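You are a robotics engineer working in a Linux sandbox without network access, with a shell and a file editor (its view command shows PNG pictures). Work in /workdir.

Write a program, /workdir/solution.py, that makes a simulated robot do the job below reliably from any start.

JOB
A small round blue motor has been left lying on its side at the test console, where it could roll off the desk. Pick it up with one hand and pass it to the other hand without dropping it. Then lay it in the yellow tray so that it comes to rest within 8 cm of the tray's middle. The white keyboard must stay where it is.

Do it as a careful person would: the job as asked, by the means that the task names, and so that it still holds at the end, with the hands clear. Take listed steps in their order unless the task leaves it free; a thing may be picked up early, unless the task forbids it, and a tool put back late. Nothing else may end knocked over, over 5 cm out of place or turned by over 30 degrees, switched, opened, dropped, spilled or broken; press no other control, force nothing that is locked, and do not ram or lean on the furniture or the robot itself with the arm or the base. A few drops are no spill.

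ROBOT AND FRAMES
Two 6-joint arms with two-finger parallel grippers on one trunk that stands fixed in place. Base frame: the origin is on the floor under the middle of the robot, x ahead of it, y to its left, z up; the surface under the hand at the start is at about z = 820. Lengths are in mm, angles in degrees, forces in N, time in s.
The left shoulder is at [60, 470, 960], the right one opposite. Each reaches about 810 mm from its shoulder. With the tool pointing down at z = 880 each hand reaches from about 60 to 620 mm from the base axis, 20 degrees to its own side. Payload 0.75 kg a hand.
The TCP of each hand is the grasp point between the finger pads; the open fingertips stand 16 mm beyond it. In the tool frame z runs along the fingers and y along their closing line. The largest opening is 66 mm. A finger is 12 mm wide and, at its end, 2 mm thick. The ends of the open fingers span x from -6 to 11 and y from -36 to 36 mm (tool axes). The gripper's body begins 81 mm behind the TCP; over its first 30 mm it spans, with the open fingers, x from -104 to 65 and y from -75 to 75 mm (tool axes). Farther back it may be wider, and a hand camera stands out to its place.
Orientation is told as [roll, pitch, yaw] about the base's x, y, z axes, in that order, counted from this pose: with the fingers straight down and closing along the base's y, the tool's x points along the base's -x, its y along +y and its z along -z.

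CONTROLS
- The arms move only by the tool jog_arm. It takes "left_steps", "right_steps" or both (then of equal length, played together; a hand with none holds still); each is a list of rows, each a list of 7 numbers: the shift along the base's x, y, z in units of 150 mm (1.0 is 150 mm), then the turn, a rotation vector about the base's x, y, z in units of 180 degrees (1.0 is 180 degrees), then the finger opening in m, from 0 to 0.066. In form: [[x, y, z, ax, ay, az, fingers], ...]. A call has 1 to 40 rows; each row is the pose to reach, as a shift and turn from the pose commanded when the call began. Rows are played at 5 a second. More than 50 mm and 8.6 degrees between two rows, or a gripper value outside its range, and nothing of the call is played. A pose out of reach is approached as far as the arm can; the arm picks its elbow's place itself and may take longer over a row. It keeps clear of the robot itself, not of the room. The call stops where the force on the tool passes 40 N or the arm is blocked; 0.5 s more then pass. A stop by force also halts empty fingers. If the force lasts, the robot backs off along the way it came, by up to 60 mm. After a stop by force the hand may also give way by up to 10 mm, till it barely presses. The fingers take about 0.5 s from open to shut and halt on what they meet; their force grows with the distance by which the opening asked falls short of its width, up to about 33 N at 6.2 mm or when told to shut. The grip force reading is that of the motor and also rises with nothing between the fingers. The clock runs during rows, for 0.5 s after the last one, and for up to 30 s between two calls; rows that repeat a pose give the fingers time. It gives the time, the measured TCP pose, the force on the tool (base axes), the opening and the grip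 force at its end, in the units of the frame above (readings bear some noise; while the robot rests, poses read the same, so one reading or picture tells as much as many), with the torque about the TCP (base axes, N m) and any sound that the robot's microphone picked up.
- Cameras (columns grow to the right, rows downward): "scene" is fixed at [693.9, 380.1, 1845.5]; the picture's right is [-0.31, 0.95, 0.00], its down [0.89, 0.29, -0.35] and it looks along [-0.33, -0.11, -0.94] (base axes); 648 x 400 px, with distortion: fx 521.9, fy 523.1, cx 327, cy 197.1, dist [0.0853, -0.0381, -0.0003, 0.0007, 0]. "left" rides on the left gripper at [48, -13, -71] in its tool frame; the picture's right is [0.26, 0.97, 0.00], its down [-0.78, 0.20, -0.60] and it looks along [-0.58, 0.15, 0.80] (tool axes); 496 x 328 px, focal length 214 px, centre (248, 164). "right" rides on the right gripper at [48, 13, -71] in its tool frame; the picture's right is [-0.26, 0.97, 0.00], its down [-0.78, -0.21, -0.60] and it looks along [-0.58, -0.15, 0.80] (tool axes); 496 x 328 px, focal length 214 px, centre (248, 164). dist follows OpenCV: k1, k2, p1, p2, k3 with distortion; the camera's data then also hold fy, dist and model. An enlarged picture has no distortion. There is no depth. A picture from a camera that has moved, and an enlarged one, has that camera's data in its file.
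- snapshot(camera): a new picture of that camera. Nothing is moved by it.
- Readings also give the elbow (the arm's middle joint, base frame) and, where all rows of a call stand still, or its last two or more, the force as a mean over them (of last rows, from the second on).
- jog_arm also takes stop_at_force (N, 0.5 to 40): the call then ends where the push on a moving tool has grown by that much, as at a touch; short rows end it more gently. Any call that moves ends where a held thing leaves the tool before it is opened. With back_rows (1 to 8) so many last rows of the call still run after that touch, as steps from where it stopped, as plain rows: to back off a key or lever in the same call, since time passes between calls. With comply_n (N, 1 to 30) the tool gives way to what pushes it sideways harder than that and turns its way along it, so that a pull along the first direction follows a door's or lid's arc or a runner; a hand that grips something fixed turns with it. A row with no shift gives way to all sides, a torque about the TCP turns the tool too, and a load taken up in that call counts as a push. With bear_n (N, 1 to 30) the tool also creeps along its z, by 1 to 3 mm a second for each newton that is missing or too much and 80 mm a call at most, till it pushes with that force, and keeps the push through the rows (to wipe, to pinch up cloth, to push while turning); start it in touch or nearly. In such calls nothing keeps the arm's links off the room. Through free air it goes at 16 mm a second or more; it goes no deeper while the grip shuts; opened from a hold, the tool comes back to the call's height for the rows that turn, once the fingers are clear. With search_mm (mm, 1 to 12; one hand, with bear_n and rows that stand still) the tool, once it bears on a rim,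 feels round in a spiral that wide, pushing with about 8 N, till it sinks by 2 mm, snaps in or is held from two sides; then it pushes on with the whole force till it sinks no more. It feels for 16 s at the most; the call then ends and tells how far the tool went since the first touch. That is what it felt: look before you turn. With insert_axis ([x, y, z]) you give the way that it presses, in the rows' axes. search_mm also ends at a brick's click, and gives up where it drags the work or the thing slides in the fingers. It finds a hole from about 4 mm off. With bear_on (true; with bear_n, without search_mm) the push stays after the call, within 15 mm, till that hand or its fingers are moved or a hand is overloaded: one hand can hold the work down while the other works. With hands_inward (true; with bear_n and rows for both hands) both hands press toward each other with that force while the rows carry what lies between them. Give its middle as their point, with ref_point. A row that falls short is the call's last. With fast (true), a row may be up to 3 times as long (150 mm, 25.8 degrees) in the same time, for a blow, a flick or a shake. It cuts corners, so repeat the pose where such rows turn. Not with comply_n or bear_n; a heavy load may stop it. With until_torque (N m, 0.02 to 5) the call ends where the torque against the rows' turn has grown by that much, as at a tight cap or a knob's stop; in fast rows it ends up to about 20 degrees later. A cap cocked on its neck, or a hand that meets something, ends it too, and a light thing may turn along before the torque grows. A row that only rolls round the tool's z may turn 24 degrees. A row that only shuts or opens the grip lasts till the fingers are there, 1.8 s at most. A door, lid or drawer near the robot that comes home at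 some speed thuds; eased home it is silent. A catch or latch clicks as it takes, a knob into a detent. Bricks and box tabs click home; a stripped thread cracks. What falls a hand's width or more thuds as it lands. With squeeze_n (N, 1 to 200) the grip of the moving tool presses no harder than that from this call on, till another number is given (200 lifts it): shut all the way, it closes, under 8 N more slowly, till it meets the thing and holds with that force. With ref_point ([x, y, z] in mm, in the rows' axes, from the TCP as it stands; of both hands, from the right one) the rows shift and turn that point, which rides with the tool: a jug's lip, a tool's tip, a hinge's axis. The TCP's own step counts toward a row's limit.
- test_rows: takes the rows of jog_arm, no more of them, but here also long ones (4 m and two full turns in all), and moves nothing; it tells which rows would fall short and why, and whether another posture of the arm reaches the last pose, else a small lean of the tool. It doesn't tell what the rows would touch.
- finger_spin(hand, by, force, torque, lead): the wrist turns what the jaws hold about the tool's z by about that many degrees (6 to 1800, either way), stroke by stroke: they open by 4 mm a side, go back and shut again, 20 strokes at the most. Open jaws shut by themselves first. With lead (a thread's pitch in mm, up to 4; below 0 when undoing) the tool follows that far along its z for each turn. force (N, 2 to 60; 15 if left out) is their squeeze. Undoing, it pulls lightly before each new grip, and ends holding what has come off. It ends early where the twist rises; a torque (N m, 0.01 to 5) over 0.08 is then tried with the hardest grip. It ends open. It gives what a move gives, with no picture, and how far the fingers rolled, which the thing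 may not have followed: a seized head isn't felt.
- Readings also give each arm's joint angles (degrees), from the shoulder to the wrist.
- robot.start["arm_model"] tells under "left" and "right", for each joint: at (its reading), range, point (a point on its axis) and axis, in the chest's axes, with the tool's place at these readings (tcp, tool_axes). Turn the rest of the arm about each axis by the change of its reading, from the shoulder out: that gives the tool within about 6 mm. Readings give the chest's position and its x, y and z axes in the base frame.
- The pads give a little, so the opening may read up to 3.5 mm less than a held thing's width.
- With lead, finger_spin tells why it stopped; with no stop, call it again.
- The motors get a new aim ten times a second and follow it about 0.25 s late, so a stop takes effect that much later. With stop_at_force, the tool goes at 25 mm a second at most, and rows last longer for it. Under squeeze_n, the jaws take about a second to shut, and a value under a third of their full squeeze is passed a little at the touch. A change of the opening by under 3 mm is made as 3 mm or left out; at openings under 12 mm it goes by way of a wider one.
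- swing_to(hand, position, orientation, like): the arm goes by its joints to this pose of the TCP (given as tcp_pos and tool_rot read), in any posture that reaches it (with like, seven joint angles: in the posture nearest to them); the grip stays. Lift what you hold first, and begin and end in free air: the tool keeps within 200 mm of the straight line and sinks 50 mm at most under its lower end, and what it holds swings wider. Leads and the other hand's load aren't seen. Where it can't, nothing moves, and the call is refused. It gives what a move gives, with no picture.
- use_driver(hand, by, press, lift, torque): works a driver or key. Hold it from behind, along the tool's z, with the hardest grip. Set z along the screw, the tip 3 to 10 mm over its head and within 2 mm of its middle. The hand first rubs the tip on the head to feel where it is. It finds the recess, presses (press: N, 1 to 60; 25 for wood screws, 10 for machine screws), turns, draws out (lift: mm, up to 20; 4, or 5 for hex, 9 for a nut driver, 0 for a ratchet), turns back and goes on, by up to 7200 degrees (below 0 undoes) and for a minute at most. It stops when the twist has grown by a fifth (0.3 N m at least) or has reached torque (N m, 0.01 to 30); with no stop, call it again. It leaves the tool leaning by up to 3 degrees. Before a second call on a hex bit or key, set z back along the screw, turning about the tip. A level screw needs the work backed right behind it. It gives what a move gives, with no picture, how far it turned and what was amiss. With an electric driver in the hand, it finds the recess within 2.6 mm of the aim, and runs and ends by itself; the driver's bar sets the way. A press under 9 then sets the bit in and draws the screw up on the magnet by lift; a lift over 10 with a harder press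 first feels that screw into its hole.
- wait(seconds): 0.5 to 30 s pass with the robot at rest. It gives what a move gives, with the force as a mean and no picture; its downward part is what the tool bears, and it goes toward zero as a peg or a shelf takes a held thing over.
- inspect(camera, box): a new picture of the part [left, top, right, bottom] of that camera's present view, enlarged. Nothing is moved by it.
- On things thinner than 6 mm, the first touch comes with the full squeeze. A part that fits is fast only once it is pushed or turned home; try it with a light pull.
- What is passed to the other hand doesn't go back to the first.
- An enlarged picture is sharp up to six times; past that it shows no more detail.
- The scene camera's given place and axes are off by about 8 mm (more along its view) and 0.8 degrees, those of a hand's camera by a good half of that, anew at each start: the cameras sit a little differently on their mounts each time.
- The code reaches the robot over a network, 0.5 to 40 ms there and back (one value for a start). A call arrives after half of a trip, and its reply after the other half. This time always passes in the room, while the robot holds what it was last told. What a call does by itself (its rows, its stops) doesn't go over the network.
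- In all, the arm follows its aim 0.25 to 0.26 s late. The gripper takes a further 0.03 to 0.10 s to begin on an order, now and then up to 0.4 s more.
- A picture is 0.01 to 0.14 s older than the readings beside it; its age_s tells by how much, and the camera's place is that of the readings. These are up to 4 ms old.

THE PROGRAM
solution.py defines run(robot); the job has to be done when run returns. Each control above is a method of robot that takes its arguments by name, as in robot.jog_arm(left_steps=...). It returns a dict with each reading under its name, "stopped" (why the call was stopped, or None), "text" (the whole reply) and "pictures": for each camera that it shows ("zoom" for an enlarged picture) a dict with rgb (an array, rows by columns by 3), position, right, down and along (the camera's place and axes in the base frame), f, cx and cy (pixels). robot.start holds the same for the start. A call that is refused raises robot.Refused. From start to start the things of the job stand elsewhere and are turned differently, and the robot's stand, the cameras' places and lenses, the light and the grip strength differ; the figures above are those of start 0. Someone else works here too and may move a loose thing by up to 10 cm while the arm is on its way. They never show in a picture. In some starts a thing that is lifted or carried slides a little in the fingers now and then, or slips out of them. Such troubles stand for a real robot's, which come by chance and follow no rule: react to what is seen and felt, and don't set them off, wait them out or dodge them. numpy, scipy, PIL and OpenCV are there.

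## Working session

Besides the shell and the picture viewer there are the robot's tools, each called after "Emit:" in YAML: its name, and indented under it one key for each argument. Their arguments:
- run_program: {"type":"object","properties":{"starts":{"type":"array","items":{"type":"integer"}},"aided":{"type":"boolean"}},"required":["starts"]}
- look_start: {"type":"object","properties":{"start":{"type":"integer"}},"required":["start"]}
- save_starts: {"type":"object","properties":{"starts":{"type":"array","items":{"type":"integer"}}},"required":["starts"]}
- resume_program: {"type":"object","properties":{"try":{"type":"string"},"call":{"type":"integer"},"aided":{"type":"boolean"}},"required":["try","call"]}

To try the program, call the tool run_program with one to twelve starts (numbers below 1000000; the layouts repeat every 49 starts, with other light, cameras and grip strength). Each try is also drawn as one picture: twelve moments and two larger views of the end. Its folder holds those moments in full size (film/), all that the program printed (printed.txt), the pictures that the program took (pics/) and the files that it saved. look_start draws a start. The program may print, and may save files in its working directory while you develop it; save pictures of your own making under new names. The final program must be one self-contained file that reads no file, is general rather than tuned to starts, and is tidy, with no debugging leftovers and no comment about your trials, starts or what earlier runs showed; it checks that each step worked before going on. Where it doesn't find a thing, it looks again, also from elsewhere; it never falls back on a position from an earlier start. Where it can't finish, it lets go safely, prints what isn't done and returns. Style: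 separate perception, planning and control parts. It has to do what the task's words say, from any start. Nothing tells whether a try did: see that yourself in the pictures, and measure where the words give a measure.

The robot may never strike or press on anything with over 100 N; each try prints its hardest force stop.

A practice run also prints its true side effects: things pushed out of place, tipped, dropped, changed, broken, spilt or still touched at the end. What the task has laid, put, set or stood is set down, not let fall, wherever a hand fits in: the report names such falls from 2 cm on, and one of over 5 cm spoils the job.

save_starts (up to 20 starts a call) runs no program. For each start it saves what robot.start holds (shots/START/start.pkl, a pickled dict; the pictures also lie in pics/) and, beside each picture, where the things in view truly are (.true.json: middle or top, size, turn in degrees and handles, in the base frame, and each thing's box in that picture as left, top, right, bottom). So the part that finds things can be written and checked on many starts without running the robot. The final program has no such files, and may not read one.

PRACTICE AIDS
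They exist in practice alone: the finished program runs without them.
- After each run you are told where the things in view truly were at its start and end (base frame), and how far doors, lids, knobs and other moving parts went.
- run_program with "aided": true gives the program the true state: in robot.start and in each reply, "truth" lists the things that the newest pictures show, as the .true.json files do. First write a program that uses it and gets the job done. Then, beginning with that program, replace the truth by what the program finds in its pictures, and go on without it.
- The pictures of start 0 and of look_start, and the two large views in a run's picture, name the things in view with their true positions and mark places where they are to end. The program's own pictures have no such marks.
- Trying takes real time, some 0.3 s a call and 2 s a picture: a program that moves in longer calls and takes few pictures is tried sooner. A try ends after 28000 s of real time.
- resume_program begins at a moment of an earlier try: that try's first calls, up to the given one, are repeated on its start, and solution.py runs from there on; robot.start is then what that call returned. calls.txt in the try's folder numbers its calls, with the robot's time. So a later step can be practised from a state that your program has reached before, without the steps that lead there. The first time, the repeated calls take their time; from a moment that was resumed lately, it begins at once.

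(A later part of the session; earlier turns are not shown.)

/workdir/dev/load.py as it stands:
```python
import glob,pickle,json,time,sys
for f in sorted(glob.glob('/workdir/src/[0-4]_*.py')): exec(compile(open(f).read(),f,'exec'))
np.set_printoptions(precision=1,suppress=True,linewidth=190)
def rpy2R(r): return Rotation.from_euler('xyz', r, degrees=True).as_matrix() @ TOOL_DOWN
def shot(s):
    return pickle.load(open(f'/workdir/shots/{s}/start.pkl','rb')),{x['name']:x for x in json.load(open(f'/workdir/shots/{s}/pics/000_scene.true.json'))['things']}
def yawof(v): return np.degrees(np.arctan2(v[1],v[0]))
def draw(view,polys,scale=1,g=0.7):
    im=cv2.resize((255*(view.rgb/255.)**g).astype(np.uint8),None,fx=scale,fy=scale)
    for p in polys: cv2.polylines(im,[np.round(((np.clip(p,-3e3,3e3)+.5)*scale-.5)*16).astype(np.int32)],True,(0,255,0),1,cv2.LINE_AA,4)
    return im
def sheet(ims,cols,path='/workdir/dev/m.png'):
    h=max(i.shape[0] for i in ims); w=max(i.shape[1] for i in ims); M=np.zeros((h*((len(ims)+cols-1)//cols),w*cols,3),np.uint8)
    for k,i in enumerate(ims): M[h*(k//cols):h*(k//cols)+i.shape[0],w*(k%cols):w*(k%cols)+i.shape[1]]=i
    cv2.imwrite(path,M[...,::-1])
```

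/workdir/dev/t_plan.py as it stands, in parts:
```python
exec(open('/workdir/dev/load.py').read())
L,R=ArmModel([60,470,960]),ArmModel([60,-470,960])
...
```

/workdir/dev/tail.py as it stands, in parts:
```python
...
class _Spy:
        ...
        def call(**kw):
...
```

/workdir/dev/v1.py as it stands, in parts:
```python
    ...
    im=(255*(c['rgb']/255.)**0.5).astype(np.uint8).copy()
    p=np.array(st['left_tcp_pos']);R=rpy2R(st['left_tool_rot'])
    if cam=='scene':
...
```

View /workdir/runs/009_start0/film.png

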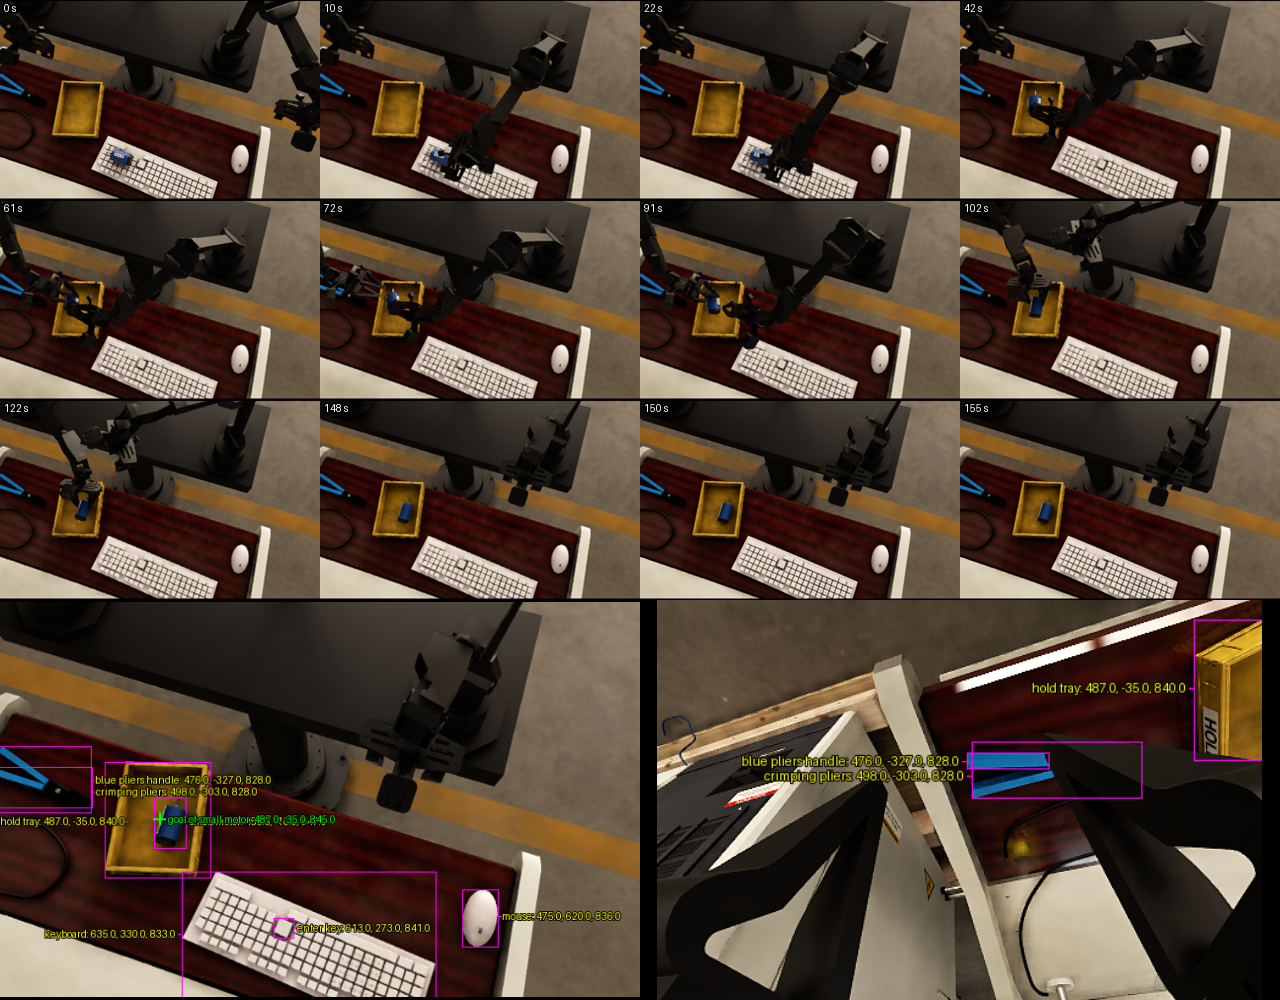

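```bash
cd /workdir && cut -c1-200 runs/009_start0/notes.txt
```

```text
  camera_shift -> ([-1.8,7.8,1.] 0.80131006)
  camera_shift -> ([4.2,0.5,-5.8] 0.8331764)
CLEAR_HANDS
  #1 t1.0 l n1 [344.4,696.,1015.] [-1.1,1.8,0.] F[0.4,1.8,1.1] w65.9 g0.0 el95.4 
  #2 t1.7 r n1 [376.8,-181.7,1015.5] [-0.5,0.5,0.2] F[-3.3,-3.4,-2.5] w65.9 g0.0 el79.8 
SURVEY
  #3 pic snapshot {'camera': 'scene'} small [614.,184.,863.] y-90.0 t3 hold  [487.,-38.,840.] y16.0 t0
  find_tray -> B([488.5,-33.7,823.1] yaw15.6 up[0.5,0.6])
  find_keyboard -> B([638.2,332.8,820.5] yaw85.7 up[-0.,0.])
  #4 pic snapshot {'camera': 'scene'} small [614.,184.,863.] y-90.0 t3 hold  [487.,-38.,840.] y16.0 t0
  find_lying_motor -> M([615.6,193.5,854.5] yaw-88.5 tilt1.9)
PICK_UP M([616.2,195.1,863.] yaw-88.5 tilt1.9)
  plan_pick -> (G(e1 a25 s3 d-0.9 w66 sp18.0) 3.16)
  plan_pick -> None
 travel left P([610.1,236.,959.8] z[0.6,-4.6,-8.9]) DB([488.5,-33.7,820.] yaw15.6 up[0.,0.])
  #5 t9.9 l n30 [610.3,236.2,962.3] [-4.,27.5,90.] F[-32.1,8.2,-5.2] w65.9 g0.1 el42.7 
 move left P([610.1,236.,959.8] z[0.6,-4.6,-8.9])
  #6 pic snapshot {'camera': 'left'} small [614.,184.,863.] y-90.0 t3 hold  [487.,-38.,840.] y16.0 t0
  camera_shift -> ([-2.,7.5,1.2] 0.71834666)
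  find_motor_near -> M([612.3,192.,862.8] yaw-89.9 tilt2.5)
  plan_pick -> (G(e1 a25 s3 d-0.9 w66 sp18.0) 3.12)
CLOSE_IN left G(e1 a25 s3 d-0.9 w66 sp18.0) M([612.3,192.,862.8] yaw-89.9 tilt2.5) 45.00
 move left P([610.2,235.,901.5] z[0.4,-4.6,-8.9])
  #7 t13.2 l n11 [610.8,233.3,904.3] [-3.3,27.9,88.7] F[5.7,-1.3,7.1] w65.9 g0.0 el49.4 
  #8 pic snapshot {'camera': 'left'} small [614.,184.,863.] y-90.0 t3 hold  [487.,-38.,840.] y16.0 t0
  camera_shift -> ([-2.,7.2,0.8] 0.7326055)
  find_motor_near -> M([612.1,194.2,866.7] yaw-88.9 tilt-4.7)
 move left P([609.4,232.1,910.5] z[0.5,-3.5,-9.4])
  #9 t16.2 l n9 [608.5,235.1,908.4] [-2.5,20.2,90.1] F[-32.2,9.9,-3.9] w65.9 g0.2 el44.2 
  #10 t17.4 l n2 [609.8,231.2,910.4] [-2.8,20.4,89.9] F[-27.8,8.8,-4.1] w65.9 g0.0 el43.3 
  #11 pic snapshot {'camera': 'left'} small [614.,184.,863.] y-90.0 t3 hold  [487.,-38.,840.] y16.0 t0
  find_motor_near -> M([612.8,192.4,864.3] yaw-89.5 tilt0.7)
 move left P([610.5,234.3,904.4] z[0.5,-4.4,-9.])
  #12 t19.7 l n8 [610.8,233.4,896.] [-2.5,25.6,89.2] F[34.3,-10.7,-0.3] w65.9 g0.2 el47.6 
  #13 t20.8 l n3 [610.5,233.6,903.] [-2.9,26.1,89.2] F[32.7,-9.1,-0.1] w65.9 g0.1 el48.2 
  #14 pic snapshot {'camera': 'left'} small [614.,184.,863.] y-90.0 t3 hold  [487.,-38.,840.] y16.0 t0
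  find_motor_near -> M([612.5,191.2,866.2] yaw-90.5 tilt4.5)
  #15 t21.8 l n1 [610.5,233.7,903.2] [-2.9,26.1,89.3] F[24.9,-6.9,-2.] w65.9 g0.1 el48.2 
CLOSE_IN left G(e1 a25 s3 d-0.9 w66 sp18.0) M([612.5,191.2,866.2] yaw-90.5 tilt4.5) 0
 move left P([612.7,213.4,864.4] z[0.4,-4.9,-8.7])
  #16 t23.9 l n8 [614.4,213.6,876.4] [-4.1,29.9,87.7] F[3.9,-0.1,5.6] w65.9 g0.1 el49.1 
  #17 t25.0 l n3 [610.4,213.1,860.3] [-2.9,29.7,88.2] F[-23.7,6.6,1.] w65.9 g0.1 el50.6 
  #18 t26.1 l n3 [611.6,213.1,861.5] [-2.9,29.5,88.1] F[-30.8,9.1,-0.8] w65.9 g0.1 el49.5 
  #19 t27.1 l n2 [613.,212.7,862.2] [-3.,29.6,88.4] F[-3.2,1.,-3.7] w65.9 g0.0 el49.3 
  #20 pic snapshot {'camera': 'left'} small [614.,184.,863.] y-90.0 t3 hold  [487.,-38.,840.] y16.0 t0
  find_motor_near -> M([612.6,191.6,863.8] yaw-90.2 tilt0.6)
 move left P([612.6,213.9,863.5] z[0.4,-4.3,-9.])
  #21 t28.6 l n4 [612.7,213.9,864.3] [-3.2,25.9,88.7] F[-28.3,9.5,-1.7] w65.9 g0.0 el47.8 
  #22 pic snapshot {'camera': 'left'} small [614.,184.,863.] y-90.0 t3 hold  [487.,-38.,840.] y16.0 t0
  find_motor_near -> M([612.8,191.6,864.2] yaw-90.2 tilt0.8)
 grasp left M([612.8,191.6,864.2] yaw-90.2 tilt0.8)
  #23 t30.1 l n1 [612.5,213.7,865.5] [-3.2,25.7,88.5] F[-9.7,3.9,1.9] w48.0 g0.0 el47.5 
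  #24 t30.8 l n1 [612.6,213.6,865.5] [-3.2,25.7,88.5] F[-11.,4.5,1.6] w43.0 g10.2 el47.5 
  #25 t31.5 l n1 [612.6,213.6,865.5] [-3.2,25.7,88.5] F[-9.8,4.2,3.1] w42.9 g32.6 el47.5 
 move left P([611.4,214.,927.2] z[0.4,-4.3,-9.])
  #26 t34.4 l n12 [609.2,214.2,906.8] [-1.2,25.2,89.3] F[-2.,0.4,-13.3] w42.9 g32.1 el40.6 
  #27 t35.9 l n5 [612.4,214.,930.9] [-3.7,25.6,88.3] F[37.6,-10.9,-2.5] w42.9 g32.5 el39.2 
PASS_OVER left right
  #28 pic snapshot {'camera': 'left'} small [614.,184.,929.] y-90.0 t4 hold  [487.,-38.,840.] y16.0 t0
  find_motor_near -> M([612.3,191.9,931.1] yaw-89.5 tilt-1.2)
  check_hold -> M([20.,0.,9.4] yaw-0.6 tilt26.8)
  plan_lay -> (P([483.9,-35.,848.2] z[4.8,1.3,-8.7]) 0.00)
  plan_lay -> (P([489.4,-33.1,852.6] z[5.7,1.2,-8.1]) 0.77)
  plan_taker_grasp -> G(e-1 a30 s0 d2.0 w66 sp18.0)
  plan_pass -> (P([508.6,-24.3,927.4] z[-0.7,-8.9,-4.6]) G(e-1 a30 s59 d2.0 w66 sp18.0))
 travel left P([508.6,-24.3,927.4] z[-0.7,-8.9,-4.6]) DB([488.5,-33.7,820.] yaw15.6 up[0.,0.])
  #29 t42.4 l n23 [507.7,-22.6,908.4] [-59.8,12.6,2.6] F[8.1,-5.3,1.6] w42.9 g32.3 el54.4 
 move left P([508.6,-24.3,927.4] z[-0.7,-8.9,-4.6])
  #30 t43.7 l n4 [505.3,-24.7,917.7] [-61.3,13.7,2.1] F[15.3,-11.6,-11.1] w42.9 g32.5 el54.5 
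  #31 t44.8 l n3 [508.,-23.,926.9] [-61.7,13.4,2.3] F[-2.8,0.6,-12.8] w42.9 g32.3 el54.2 
  #32 pic snapshot {'camera': 'left'} small [483.,-37.,926.] y-155.0 t59 hold  [487.,-38.,840.] y16.0 t0
  find_motor_near -> M([489.2,-33.5,926.4] yaw-154.5 tilt1.1)
  check_hold -> M([18.6,-0.3,10.9] yaw-1.0 tilt26.0)
 travel right P([464.,-127.,971.9] z[1.2,8.8,-4.6]) DB([488.5,-33.7,820.] yaw15.6 up[0.,0.])
  #33 t49.7 r n21 [464.1,-127.,970.2] [61.4,-13.8,-0.3] F[2.5,1.5,5.] w65.9 g0.0 el101.3 
 move right P([464.,-127.,971.9] z[1.2,8.8,-4.6])
  #34 pic snapshot {'camera': 'right'} small [484.,-37.,930.] y-155.0 t60 hold  [487.,-38.,840.] y16.0 t0
  camera_shift -> ([4.2,0.8,-4.5] 0.69626784)
  find_motor_near -> M([482.7,-37.2,934.2] yaw-147.3 tilt5.6)
CLOSE_IN right G(e-1 a30 s59 d2.0 w66 sp18.0) M([482.7,-37.2,934.2] yaw-147.3 tilt5.6) 55.00
 move right P([471.7,-92.,962.3] z[-0.2,8.7,-4.9])
  #35 t54.5 r n19 [470.6,-92.4,961.9] [59.9,-10.3,6.9] F[-16.1,-8.7,-0.7] w65.9 g0.0 el88.9 
  #36 pic snapshot {'camera': 'right'} small [485.,-37.,931.] y-155.0 t60 hold  [487.,-38.,840.] y16.0 t0
  camera_shift -> ([4.2,0.8,-4.2] 0.6646145)
  find_motor_near -> M([485.,-34.8,934.3] yaw-147.5 tilt2.1)
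  #37 pic snapshot {'camera': 'left'} small [485.,-37.,931.] y-155.0 t60 hold  [487.,-38.,840.] y16.0 t0
  find_motor_near -> M([490.,-33.,932.7] yaw-155.1 tilt1.6)
  check_hold -> M([19.6,-0.5,10.3] yaw-1.5 tilt25.0)
  plan_take -> G(e-1 a30 s59 d2.0 w66 sp19)
CLOSE_IN right G(e-1 a30 s59 d2.0 w66 sp19) M([485.,-34.8,934.3] yaw-147.5 tilt2.1) 0
 move right P([472.1,-42.2,934.4] z[0.1,8.9,-4.6])
  #38 t57.8 r n10 [472.4,-42.3,936.3] [61.5,-12.9,6.4] F[-14.4,-11.1,3.5] w65.9 g0.1 el84.5 
  #39 pic snapshot {'camera': 'right'} small [485.,-36.,932.] y-155.0 t60 hold  [487.,-38.,840.] y16.0 t0
  find_motor_near -> M([488.1,-32.7,932.6] yaw-153.2 tilt2.2)
 move right P([474.6,-38.9,932.8] z[1.,8.8,-4.7])
  #40 t59.8 r n6 [475.5,-38.7,925.6] [61.6,-12.5,0.7] F[18.2,9.7,-5.1] w65.9 g0.0 el87.8 
  #41 t60.9 r n3 [473.9,-38.9,933.5] [61.3,-13.,0.9] F[17.1,10.,-7.4] w65.9 g0.0 el87.9 
  #42 pic snapshot {'camera': 'right'} small [485.,-36.,933.] y-155.0 t60 hold  [487.,-38.,840.] y16.0 t0
  find_motor_near -> M([488.5,-31.9,933.5] yaw-154.3 tilt2.0)
 grasp right M([488.5,-31.9,933.5] yaw-154.3 tilt2.0)
  #43 t62.1 r n1 [474.,-40.2,932.6] [60.9,-13.,0.9] F[11.4,6.7,-1.4] w49.0 g3.1 el88.0 
  #44 t63.3 r n1 [473.9,-40.3,932.8] [60.9,-13.,0.9] F[12.3,6.8,0.] w48.2 g31.3 el88.0 
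  #45 t64.0 r n1 [473.9,-40.3,933.] [60.9,-13.,0.9] F[11.2,7.2,0.4] w48.2 g31.5 el88.0 
  #46 t64.9 r n1 [474.,-40.2,933.4] [60.9,-13.,0.9] F[10.3,7.8,-5.6] w65.9 g0.1 el88.0 
PRINT Trouble: the right hand did not get hold of the motor.
PASS_OVER left right
  #47 pic snapshot {'camera': 'left'} small [485.,-36.,935.] y-155.0 t60 hold  [487.,-38.,840.] y16.0 t0
  find_motor_near -> M([490.7,-32.6,935.7] yaw-156.0 tilt2.3)
  check_hold -> M([19.3,0.,10.9] yaw-1.6 tilt23.8)
  plan_lay -> (P([483.9,-35.,848.2] z[4.8,1.3,-8.7]) 0.00)
  plan_lay -> (P([489.4,-33.1,852.6] z[5.7,1.2,-8.1]) 0.77)
  plan_taker_grasp -> G(e-1 a30 s0 d2.0 w66 sp18.0)
  plan_pass -> (P([506.2,-18.3,929.] z[0.1,-8.8,-4.7]) G(e-1 a30 s59 d2.0 w66 sp18.0))
 travel left P([506.2,-18.3,929.] z[0.1,-8.8,-4.7]) DB([488.5,-33.7,820.] yaw15.6 up[0.,0.])
  #48 t67.2 l n5 [508.,-19.6,928.3] [-61.6,11.1,7.2] F[25.8,-15.6,-5.3] w42.9 g32.7 el62.3 
 move left P([506.2,-18.3,929.] z[0.1,-8.8,-4.7])
  #49 pic snapshot {'camera': 'left'} small [484.,-35.,926.] y-151.0 t60 hold  [487.,-38.,840.] y16.0 t0
  find_motor_near -> M([489.3,-31.2,927.2] yaw-150.9 tilt0.3)
  check_hold -> M([19.4,-0.1,10.4] yaw-1.5 tilt24.2)
 travel right P([469.5,-126.4,971.8] z[0.7,8.9,-4.5]) DB([488.5,-33.7,820.] yaw15.6 up[0.,0.])
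  #50 t69.1 r n6 [469.,-123.5,972.3] [62.6,-14.4,2.6] F[15.7,8.9,-5.5] w65.9 g0.1 el97.9 
 move right P([469.5,-126.4,971.8] z[0.7,8.9,-4.5])
  #51 pic snapshot {'camera': 'right'} small [482.,-37.,925.] y-151.0 t60 hold  [487.,-38.,840.] y16.0 t0
  find_motor_near -> M([480.6,-34.6,930.1] yaw-143.7 tilt-0.7)
CLOSE_IN right G(e-1 a30 s59 d2.0 w66 sp18.0) M([480.6,-34.6,930.1] yaw-143.7 tilt-0.7) 55.00
 move right P([470.9,-91.7,953.7] z[-0.3,9.,-4.4])
  #52 t72.5 r n13 [470.3,-91.9,957.7] [62.8,-16.2,10.3] F[-16.2,-6.9,1.2] w65.9 g0.0 el89.6 
  #53 t73.4 r n2 [471.5,-91.,954.2] [63.1,-15.7,9.7] F[-10.7,-6.,3.9] w65.9 g0.0 el89.5 
  #54 pic snapshot {'camera': 'right'} small [482.,-37.,925.] y-151.0 t60 hold  [487.,-38.,840.] y16.0 t0
  find_motor_near -> M([481.8,-36.3,929.] yaw-144.0 tilt3.9)
  #55 pic snapshot {'camera': 'left'} small [482.,-37.,925.] y-151.0 t60 hold  [487.,-38.,840.] y16.0 t0
  find_motor_near -> M([485.9,-32.5,927.3] yaw-151.0 tilt-0.1)
  check_hold -> M([19.7,-0.3,10.1] yaw-1.4 tilt24.4)
  plan_take -> G(e-1 a30 s59 d2.0 w66 sp18)
CLOSE_IN right G(e-1 a30 s59 d2.0 w66 sp18) M([481.8,-36.3,929.] yaw-144.0 tilt3.9) 0
 move right P([470.2,-43.9,929.5] z[-0.6,8.8,-4.8])
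  #56 t76.7 r n12 [470.6,-44.4,931.] [61.1,-11.6,9.9] F[-15.,-11.1,1.4] w65.9 g0.0 el81.8 
  #57 pic snapshot {'camera': 'right'} small [481.,-37.,926.] y-151.0 t60 hold  [487.,-38.,840.] y16.0 t0
  find_motor_near -> M([484.1,-32.2,926.1] yaw-147.0 tilt1.7)
 move right P([472.1,-39.2,926.1] z[0.,8.9,-4.6])
  #58 t78.5 r n5 [472.5,-38.8,923.2] [61.5,-12.8,6.8] F[16.6,9.,-4.1] w65.9 g0.1 el84.0 
  #59 t79.4 r n2 [471.5,-38.9,922.3] [61.7,-13.,6.9] F[18.1,10.2,-5.5] w65.9 g0.0 el84.4 
  #60 t80.4 r n2 [472.2,-39.8,925.1] [61.4,-13.5,6.7] F[10.6,7.1,-6.4] w65.9 g0.0 el84.5 
  #61 pic snapshot {'camera': 'right'} small [481.,-37.,927.] y-151.0 t60 hold  [487.,-38.,840.] y16.0 t0
  find_motor_near -> M([484.2,-32.1,927.5] yaw-149.3 tilt-0.8)
 move right P([472.,-38.6,926.9] z[0.6,9.,-4.4])
  #62 t82.2 r n5 [472.1,-38.4,927.7] [62.8,-15.7,3.9] F[17.2,9.1,-6.4] w65.9 g0.2 el87.7 
  #63 pic snapshot {'camera': 'right'} small [481.,-37.,927.] y-151.0 t60 hold  [487.,-38.,840.] y16.0 t0
  find_motor_near -> M([484.5,-31.8,927.9] yaw-150.1 tilt0.1)
 grasp right M([484.5,-31.8,927.9] yaw-150.1 tilt0.1)
  #64 t83.5 r n1 [472.5,-39.8,926.6] [62.7,-16.1,3.9] F[14.9,8.2,-0.8] w48.8 g3.0 el88.0 
  #65 t84.9 r n1 [472.4,-39.8,926.9] [62.7,-16.,3.8] F[10.4,4.6,-1.6] w48.0 g30.8 el88.0 
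  #66 t85.6 r n1 [472.4,-39.8,927.] [62.7,-16.,3.8] F[10.7,5.9,-1.3] w48.0 g30.8 el88.0 
 release left
  #67 t86.3 l n1 [504.8,-21.1,931.5] [-61.7,10.9,7.] F[2.4,-1.1,-5.9] w43.0 g11.0 el62.8 
  #68 t87.5 l n1 [505.,-21.4,932.5] [-61.9,11.,7.] F[3.1,-1.7,-6.3] w46.4 g0.9 el62.7 
  #69 t88.4 l n1 [504.9,-21.9,933.3] [-62.,10.9,6.9] F[8.6,-5.5,-5.3] w54.4 g0.1 el62.7 
 move left P([503.3,57.9,974.8] z[0.2,-8.9,-4.6]) 20.00 10
  #70 t91.2 l n11 [503.9,57.2,971.8] [-61.7,10.7,6.8] F[20.8,-13.,-3.4] w54.4 g0.1 el76.4 
  #71 t91.9 l n1 [503.4,58.4,971.4] [-61.5,10.6,6.8] F[18.8,-9.8,-4.8] w65.9 g0.1 el76.5 
LAY_DOWN right
 travel left P([361.,116.3,1115.7] z[2.7,-3.2,-9.1]) DB([488.5,-33.7,820.] yaw15.6 up[0.,0.]) 15
  #72 t96.8 l n22 [356.1,123.8,1109.7] [-0.2,-27.,-46.7] F[10.9,-11.7,3.9] w65.9 g0.1 el83.1 
 move left P([361.,116.3,1115.7] z[2.7,-3.2,-9.1])
  #73 pic snapshot {'camera': 'right'} small [479.,-36.,930.] y-151.0 t60 hold  [487.,-38.,840.] y16.0 t0
  find_motor_near -> M([482.7,-32.5,930.8] yaw-152.2 tilt0.2)
  check_hold -> M([-12.9,2.3,5.2] yaw2.6 tilt-28.4)
  plan_lay -> (P([484.5,-37.4,847.9] z[4.5,1.3,-8.8]) 0.05)
 travel right P([484.5,-37.4,909.9] z[4.5,1.3,-8.8]) DB([488.5,-33.7,820.] yaw15.6 up[0.,0.]) 3
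  #74 t101.7 r n19 [483.4,-38.1,909.] [0.3,-27.,16.] F[-7.8,-9.6,0.2] w48.0 g31.0 el64.2 
 move right P([484.5,-37.4,909.9] z[4.5,1.3,-8.8])
  #75 pic snapshot {'camera': 'right'} small [488.,-27.,912.] y-164.0 t116 hold  [487.,-38.,840.] y16.0 t0
  find_motor_near -> M([496.6,-30.9,909.6] yaw-164.8 tilt1.8)
  check_hold -> M([-13.3,3.3,6.2] yaw1.1 tilt-28.8)
  #76 pic snapshot {'camera': 'left'} small [488.,-27.,912.] y-164.0 t116 hold  [487.,-38.,840.] y16.0 t0
  find_tray -> B([484.4,-25.8,828.] yaw17.0 up[-3.7,7.3])
  #77 pic inspect {'camera': 'left', 'box': [151, 57, 304, 158]} small [488.,-27.,912.] y-164.0 t116 hold  [487.,-38.,840.] y16.0 t0
  find_motor_near -> None
PRINT Trouble: the free hand does not see both tray and motor.
LAY_DOWN right
 travel left P([361.,116.3,1115.7] z[2.7,-3.2,-9.1]) DB([488.5,-33.7,820.] yaw15.6 up[0.,0.]) 15
  #78 t104.2 l n4 [359.8,115.4,1115.9] [0.,-25.4,-49.8] F[-12.1,12.5,-11.4] w65.9 g0.1 el77.7 
 move left P([361.,116.3,1115.7] z[2.7,-3.2,-9.1])
  #79 pic snapshot {'camera': 'right'} small [488.,-27.,912.] y-164.0 t116 hold  [487.,-38.,840.] y16.0 t0
  find_motor_near -> M([495.6,-31.2,907.2] yaw-166.9 tilt12.2)
  check_hold -> M([-11.,2.9,7.7] yaw3.9 tilt-39.5)
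  plan_lay -> (P([491.1,-35.7,851.4] z[5.8,0.4,-8.1]) 1.99)
 travel right P([491.1,-35.7,913.4] z[5.8,0.4,-8.1]) DB([488.5,-33.7,820.] yaw15.6 up[0.,0.]) 3
  #80 t106.2 r n5 [489.7,-36.3,912.2] [-2.,-35.1,7.4] F[-12.5,-19.4,-0.1] w48.0 g31.0 el64.2 
 move right P([491.1,-35.7,913.4] z[5.8,0.4,-8.1])
  #81 pic snapshot {'camera': 'right'} small [494.,-26.,915.] y-173.0 t118 hold  [487.,-38.,840.] y16.0 t0
  find_motor_near -> M([502.4,-32.2,911.5] yaw-177.3 tilt4.6)
  check_hold -> M([-10.3,2.7,8.] yaw4.4 tilt-39.7)
  #82 pic snapshot {'camera': 'left'} small [494.,-26.,915.] y-173.0 t118 hold  [487.,-38.,840.] y16.0 t0
  find_tray -> B([480.5,-21.,830.2] yaw15.7 up[1.8,4.4])
  #83 pic inspect {'camera': 'left', 'box': [160, 59, 313, 161]} small [494.,-26.,915.] y-173.0 t118 hold  [487.,-38.,840.] y16.0 t0
  find_motor_near -> M([509.1,-26.9,912.3] yaw-175.3 tilt-1.5)
  sight_tray -> DB([476.7,-19.2,829.3] yaw13.9 up[0.,0.])
  plan_lay -> (P([486.5,-19.8,860.5] z[6.,0.5,-8.]) 1.79)
 travel right P([486.5,-19.8,905.5] z[6.,0.5,-8.]) DB([476.7,-19.2,829.3] yaw13.9 up[0.,0.]) 3
  #84 t108.3 r n2 [486.8,-19.6,906.1] [-4.2,-36.7,11.6] F[-15.6,-22.1,0.5] w48.0 g31.0 el61.7 
 move right P([486.5,-19.8,905.5] z[6.,0.5,-8.])
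  #85 pic snapshot {'camera': 'right'} small [490.,-9.,909.] y-170.0 t119 hold  [487.,-38.,840.] y16.0 t0
  find_motor_near -> M([499.3,-13.5,909.2] yaw-170.2 tilt-7.3)
  check_hold -> M([-12.7,3.9,5.3] yaw-0.3 tilt-29.4)
  #86 pic snapshot {'camera': 'left'} small [491.,-9.,909.] y-170.0 t119 hold  [487.,-38.,840.] y16.0 t0
  find_tray -> B([481.4,-22.,829.5] yaw16.0 up[0.9,4.8])
  #87 pic inspect {'camera': 'left', 'box': [165, 51, 324, 156]} small [491.,-9.,909.] y-170.0 t119 hold  [487.,-38.,840.] y16.0 t0
  find_motor_near -> M([507.2,-9.5,905.2] yaw-172.4 tilt-2.2)
  sight_tray -> DB([475.,-20.7,832.4] yaw18.5 up[0.,0.])
  plan_lay -> (P([471.6,-25.5,860.3] z[4.6,1.4,-8.8]) 0.04)
 travel right P([471.6,-25.5,905.3] z[4.6,1.4,-8.8]) DB([475.,-20.7,832.4] yaw18.5 up[0.,0.]) 3
  #88 t110.7 r n4 [472.1,-28.1,893.2] [-1.2,-28.5,17.5] F[16.9,24.3,-0.8] w48.0 g31.5 el66.3 
 move right P([471.6,-25.5,905.3] z[4.6,1.4,-8.8])
  #89 t111.9 r n3 [470.4,-26.3,903.9] [-0.1,-28.3,16.7] F[2.2,4.5,-6.] w48.0 g30.6 el65.7 
  #90 pic snapshot {'camera': 'right'} small [474.,-15.,907.] y-163.0 t116 hold  [487.,-38.,840.] y16.0 t0
  find_motor_near -> M([482.5,-18.8,904.7] yaw-163.9 tilt0.8)
  check_hold -> M([-12.5,3.7,5.8] yaw0.6 tilt-29.1)
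  #91 pic snapshot {'camera': 'left'} small [475.,-15.,907.] y-163.0 t116 hold  [487.,-38.,840.] y16.0 t0
  find_tray -> B([471.8,-15.8,860.9] yaw15.2 up[15.,8.])
  #92 pic inspect {'camera': 'left', 'box': [155, 42, 316, 149]} small [475.,-15.,908.] y-163.0 t116 hold  [487.,-38.,840.] y16.0 t0
  find_motor_near -> M([487.7,-13.,905.8] yaw-161.4 tilt3.1)
  sight_tray -> DB([479.,-15.,857.2] yaw13.6 up[0.,0.])
  plan_lay -> (P([475.1,-19.4,885.2] z[4.8,1.,-8.7]) 0.00)
 travel right P([475.1,-19.4,930.2] z[4.8,1.,-8.7]) DB([479.,-15.,857.2] yaw13.6 up[0.,0.]) 3
  #93 t114.7 r n5 [474.1,-20.7,942.] [0.2,-29.8,12.1] F[-15.7,-22.7,-6.3] w48.0 g31.3 el58.5 
 move right P([475.1,-19.4,930.2] z[4.8,1.,-8.7])
  #94 t115.9 r n3 [475.,-16.9,932.6] [0.5,-29.5,12.1] F[-10.5,-13.9,-3.4] w48.0 g31.0 el58.2 
  #95 t116.8 r n2 [475.5,-19.4,928.8] [0.1,-29.,12.1] F[-6.,-7.,-1.1] w48.0 g31.5 el58.2 
  #96 pic snapshot {'camera': 'right'} small [480.,-9.,931.] y-168.0 t116 hold  [487.,-38.,840.] y16.0 t0
  find_motor_near -> M([487.6,-13.6,926.8] yaw-170.5 tilt10.4)
  check_hold -> M([-10.4,3.1,8.1] yaw3.4 tilt-39.3)
  #97 pic snapshot {'camera': 'left'} small [480.,-9.,931.] y-168.0 t116 hold  [487.,-38.,840.] y16.0 t0
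  find_tray -> B([481.4,-22.8,829.6] yaw15.8 up[0.7,5.3])
  #98 pic inspect {'camera': 'left', 'box': [155, 52, 322, 162]} small [480.,-9.,931.] y-168.0 t116 hold  [487.,-38.,840.] y16.0 t0
  find_motor_near -> M([491.,-6.4,931.9] yaw-167.2 tilt5.2)
  sight_tray -> DB([478.8,-20.,823.3] yaw12.2 up[0.,0.])
  plan_lay -> (P([480.8,-22.8,855.2] z[5.8,0.6,-8.1]) 1.76)
 travel right P([480.8,-22.8,900.2] z[5.8,0.6,-8.1]) DB([478.8,-20.,823.3] yaw12.2 up[0.,0.]) 3
  #99 t119.5 r n4 [481.3,-21.5,900.6] [-0.9,-35.5,7.4] F[2.2,3.6,2.8] w48.0 g31.2 el63.9 
 move right P([480.8,-22.8,900.2] z[5.8,0.6,-8.1])
  #100 pic snapshot {'camera': 'right'} small [485.,-11.,904.] y-173.0 t116 hold  [487.,-38.,840.] y16.0 t0
  find_motor_near -> M([494.4,-16.,903.5] yaw-173.2 tilt-5.0)
  check_hold -> M([-12.8,3.9,5.5] yaw0.1 tilt-30.6)
  #101 pic snapshot {'camera': 'left'} small [485.,-11.,903.] y-173.0 t117 hold  [487.,-38.,840.] y16.0 t0
  find_tray -> B([483.4,-25.2,827.9] yaw16.1 up[-1.1,6.3])
  #102 pic inspect {'camera': 'left', 'box': [163, 47, 321, 151]} small [485.,-11.,903.] y-173.0 t117 hold  [487.,-38.,840.] y16.0 t0
  find_motor_near -> M([501.4,-13.1,898.1] yaw-172.9 tilt-1.7)
  sight_tray -> DB([474.9,-20.3,832.8] yaw16.1 up[0.,0.])
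 touch_down right P([480.8,-22.8,855.2] z[5.8,0.6,-8.1])
 move right P([480.8,-22.8,867.2] z[5.8,0.6,-8.1])
  #103 t122.1 r n7 [480.5,-23.3,867.1] [-0.8,-35.8,7.5] F[3.1,2.7,2.5] w48.0 g31.0 el67.3 
  #104 t123.1 r n2 [480.6,-22.9,862.8] [-0.8,-35.8,7.6] F[2.1,2.9,3.5] w48.0 g30.8 el67.4 
  #105 t123.8 r n1 [480.4,-23.3,858.7] [-0.8,-35.8,7.5] F[1.7,3.2,2.8] w48.0 g31.2 el67.7 
  #106 t124.5 r n1 [480.3,-23.4,854.5] [-0.9,-35.8,7.6] F[2.3,3.4,3.4] w48.0 g31.4 el68.0 
  #107 t125.2 r n1 [480.4,-23.7,850.2] [-0.9,-35.8,7.6] F[1.,2.1,2.2] w48.0 g31.0 el68.1 
  #108 t126.0 r n1 [480.4,-23.3,846.1] [-0.9,-35.7,7.6] F[0.6,1.3,3.1] w48.0 g31.1 el68.1 
  #109 t126.7 r n1 [481.2,-22.8,844.8] [-0.7,-36.,7.4] F[-0.9,0.3,5.4] w48.0 g30.8 el68.1 
  #110 t127.4 r n1 [481.9,-21.8,844.5] [-0.5,-36.3,7.4] F[-0.9,-2.4,6.3] w48.0 g31.0 el68.2 
  #111 t128.1 r n1 [481.9,-21.8,844.5] [-0.6,-36.4,7.4] F[-7.4,-11.7,1.2] w48.0 g30.7 el68.1 
 release right
  #112 t128.8 r n1 [481.9,-21.8,844.5] [-0.6,-36.3,7.5] F[-6.6,-10.6,2.2] w48.0 g30.6 el68.1 
  #113 t130.0 r n1 [482.,-21.6,844.5] [-0.6,-36.4,7.6] F[2.4,5.7,3.6] w48.5 g11.8 el68.2 
  #114 t130.9 r n1 [481.7,-21.9,844.3] [-0.8,-36.3,7.8] F[-2.8,-5.5,3.2] w54.6 g0.0 el68.1 
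CLEAR_HANDS
  #115 t131.7 l n1 [361.7,114.6,1116.2] [0.,-25.4,-49.7] F[-2.4,2.8,-1.1] w65.9 g0.0 el77.2 
 travel left P([330.,400.,1060.] z[0.,0.,-10.]) DB([488.5,-33.7,820.] yaw15.6 up[0.,0.]) 25
  #116 t135.6 l n17 [333.4,395.9,1064.4] [-0.3,0.3,-0.7] F[15.5,-4.9,4.4] w65.9 g0.0 el104.5 
 move left P([330.,400.,1060.] z[0.,0.,-10.])
 move right P([454.9,-24.8,880.1] z[5.9,0.6,-8.1])
  #117 t137.7 r n8 [454.7,-26.,877.2] [-1.1,-36.,7.7] F[12.6,17.4,-5.9] w54.6 g0.0 el73.1 
  #118 t139.5 r n1 [454.9,-26.4,877.3] [-0.9,-36.1,7.4] F[4.,6.9,1.] w65.9 g0.0 el73.2 
 move right P([454.9,-26.4,1040.] z[5.9,0.6,-8.1]) 30.00 15
  #119 t142.4 r n12 [452.8,-25.5,1039.1] [-1.1,-35.9,7.7] F[-5.1,-9.9,-9.2] w65.9 g0.1 el52.5 
 travel right P([330.,-400.,1060.] z[0.,0.,-10.]) DB([488.5,-33.7,820.] yaw15.6 up[0.,0.]) 25
  #120 t148.1 r n26 [330.5,-400.4,1061.] [-0.2,-0.9,0.5] F[13.5,4.1,5.6] w65.9 g0.1 el106.4 
 move right P([330.,-400.,1060.] z[0.,0.,-10.])
SURVEY
  #121 pic snapshot {'camera': 'scene'} small [485.,-10.,847.] y-172.0 t113 hold  [487.,-35.,840.] y16.0 t0
  find_tray -> B([487.6,-31.4,822.7] yaw15.3 up[0.3,0.6])
  find_keyboard -> B([638.2,332.7,820.3] yaw85.7 up[-0.,0.])
  #122 pic snapshot {'camera': 'scene'} small [485.,-10.,847.] y-172.0 t113 hold  [487.,-35.,840.] y16.0 t0
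  find_lying_motor -> M([496.5,1.1,855.1] yaw-174.3 tilt1.0)
SURVEY
  #124 pic snapshot {'camera': 'scene'} small [485.,-10.,847.] y-172.0 t113 hold  [487.,-35.,840.] y16.0 t0
  find_tray -> B([488.3,-31.,823.3] yaw15.3 up[0.5,0.6])
  find_keyboard -> B([638.3,332.9,820.6] yaw85.7 up[-0.,0.])
  #125 pic snapshot {'camera': 'scene'} small [485.,-10.,847.] y-172.0 t113 hold  [487.,-35.,840.] y16.0 t0
  find_lying_motor -> M([496.5,1.1,855.1] yaw-174.6 tilt1.1)
PRINT The motor lies 29 mm from the tray's middle.
```

```bash
cd /workdir && cat > dev/pics.py <<'E'
# usage: pics.py rundir cols call...   (draws logged pictures with the fit that followed)
exec(open('/workdir/dev/load.py').read())
def load(run):
    L=pickle.load(open(f'/workdir/runs/{run}/log.pkl','rb')); C={}; n=0; last=None
    for e in L:
        if e[0] in('note','result'): continue
        n+=1
        if 'left_tcp_pos' in e[2]: last=e[2]
        pics={k:{**p,'rgb':cv2.imdecode(p['rgb'],1)} for k,p in e[3].items()}
        C[n]=dict(name=e[0],kw=e[1],rep=e[2],pic=next(iter(pics.values()),None),state=last)
    return C
if __name__=='__main__' and len(sys.argv)>3:
    C=load(sys.argv[1]); ims=[]
    for n in map(int,sys.argv[3:]):
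        im=(255*(C[n]['pic']['rgb']/255.)**0.7).astype(np.uint8); cv2.putText(im,str(n),(4,16),0,0.55,(255,0,255),2); ims.append(im)
    sheet(ims,int(sys.argv[2]))
E
python3 dev/pics.py 009_start0 4 6 8 22 28 34 36 39 42 73 75 79 76 77 83 91 92
```

```text
(no output)
```

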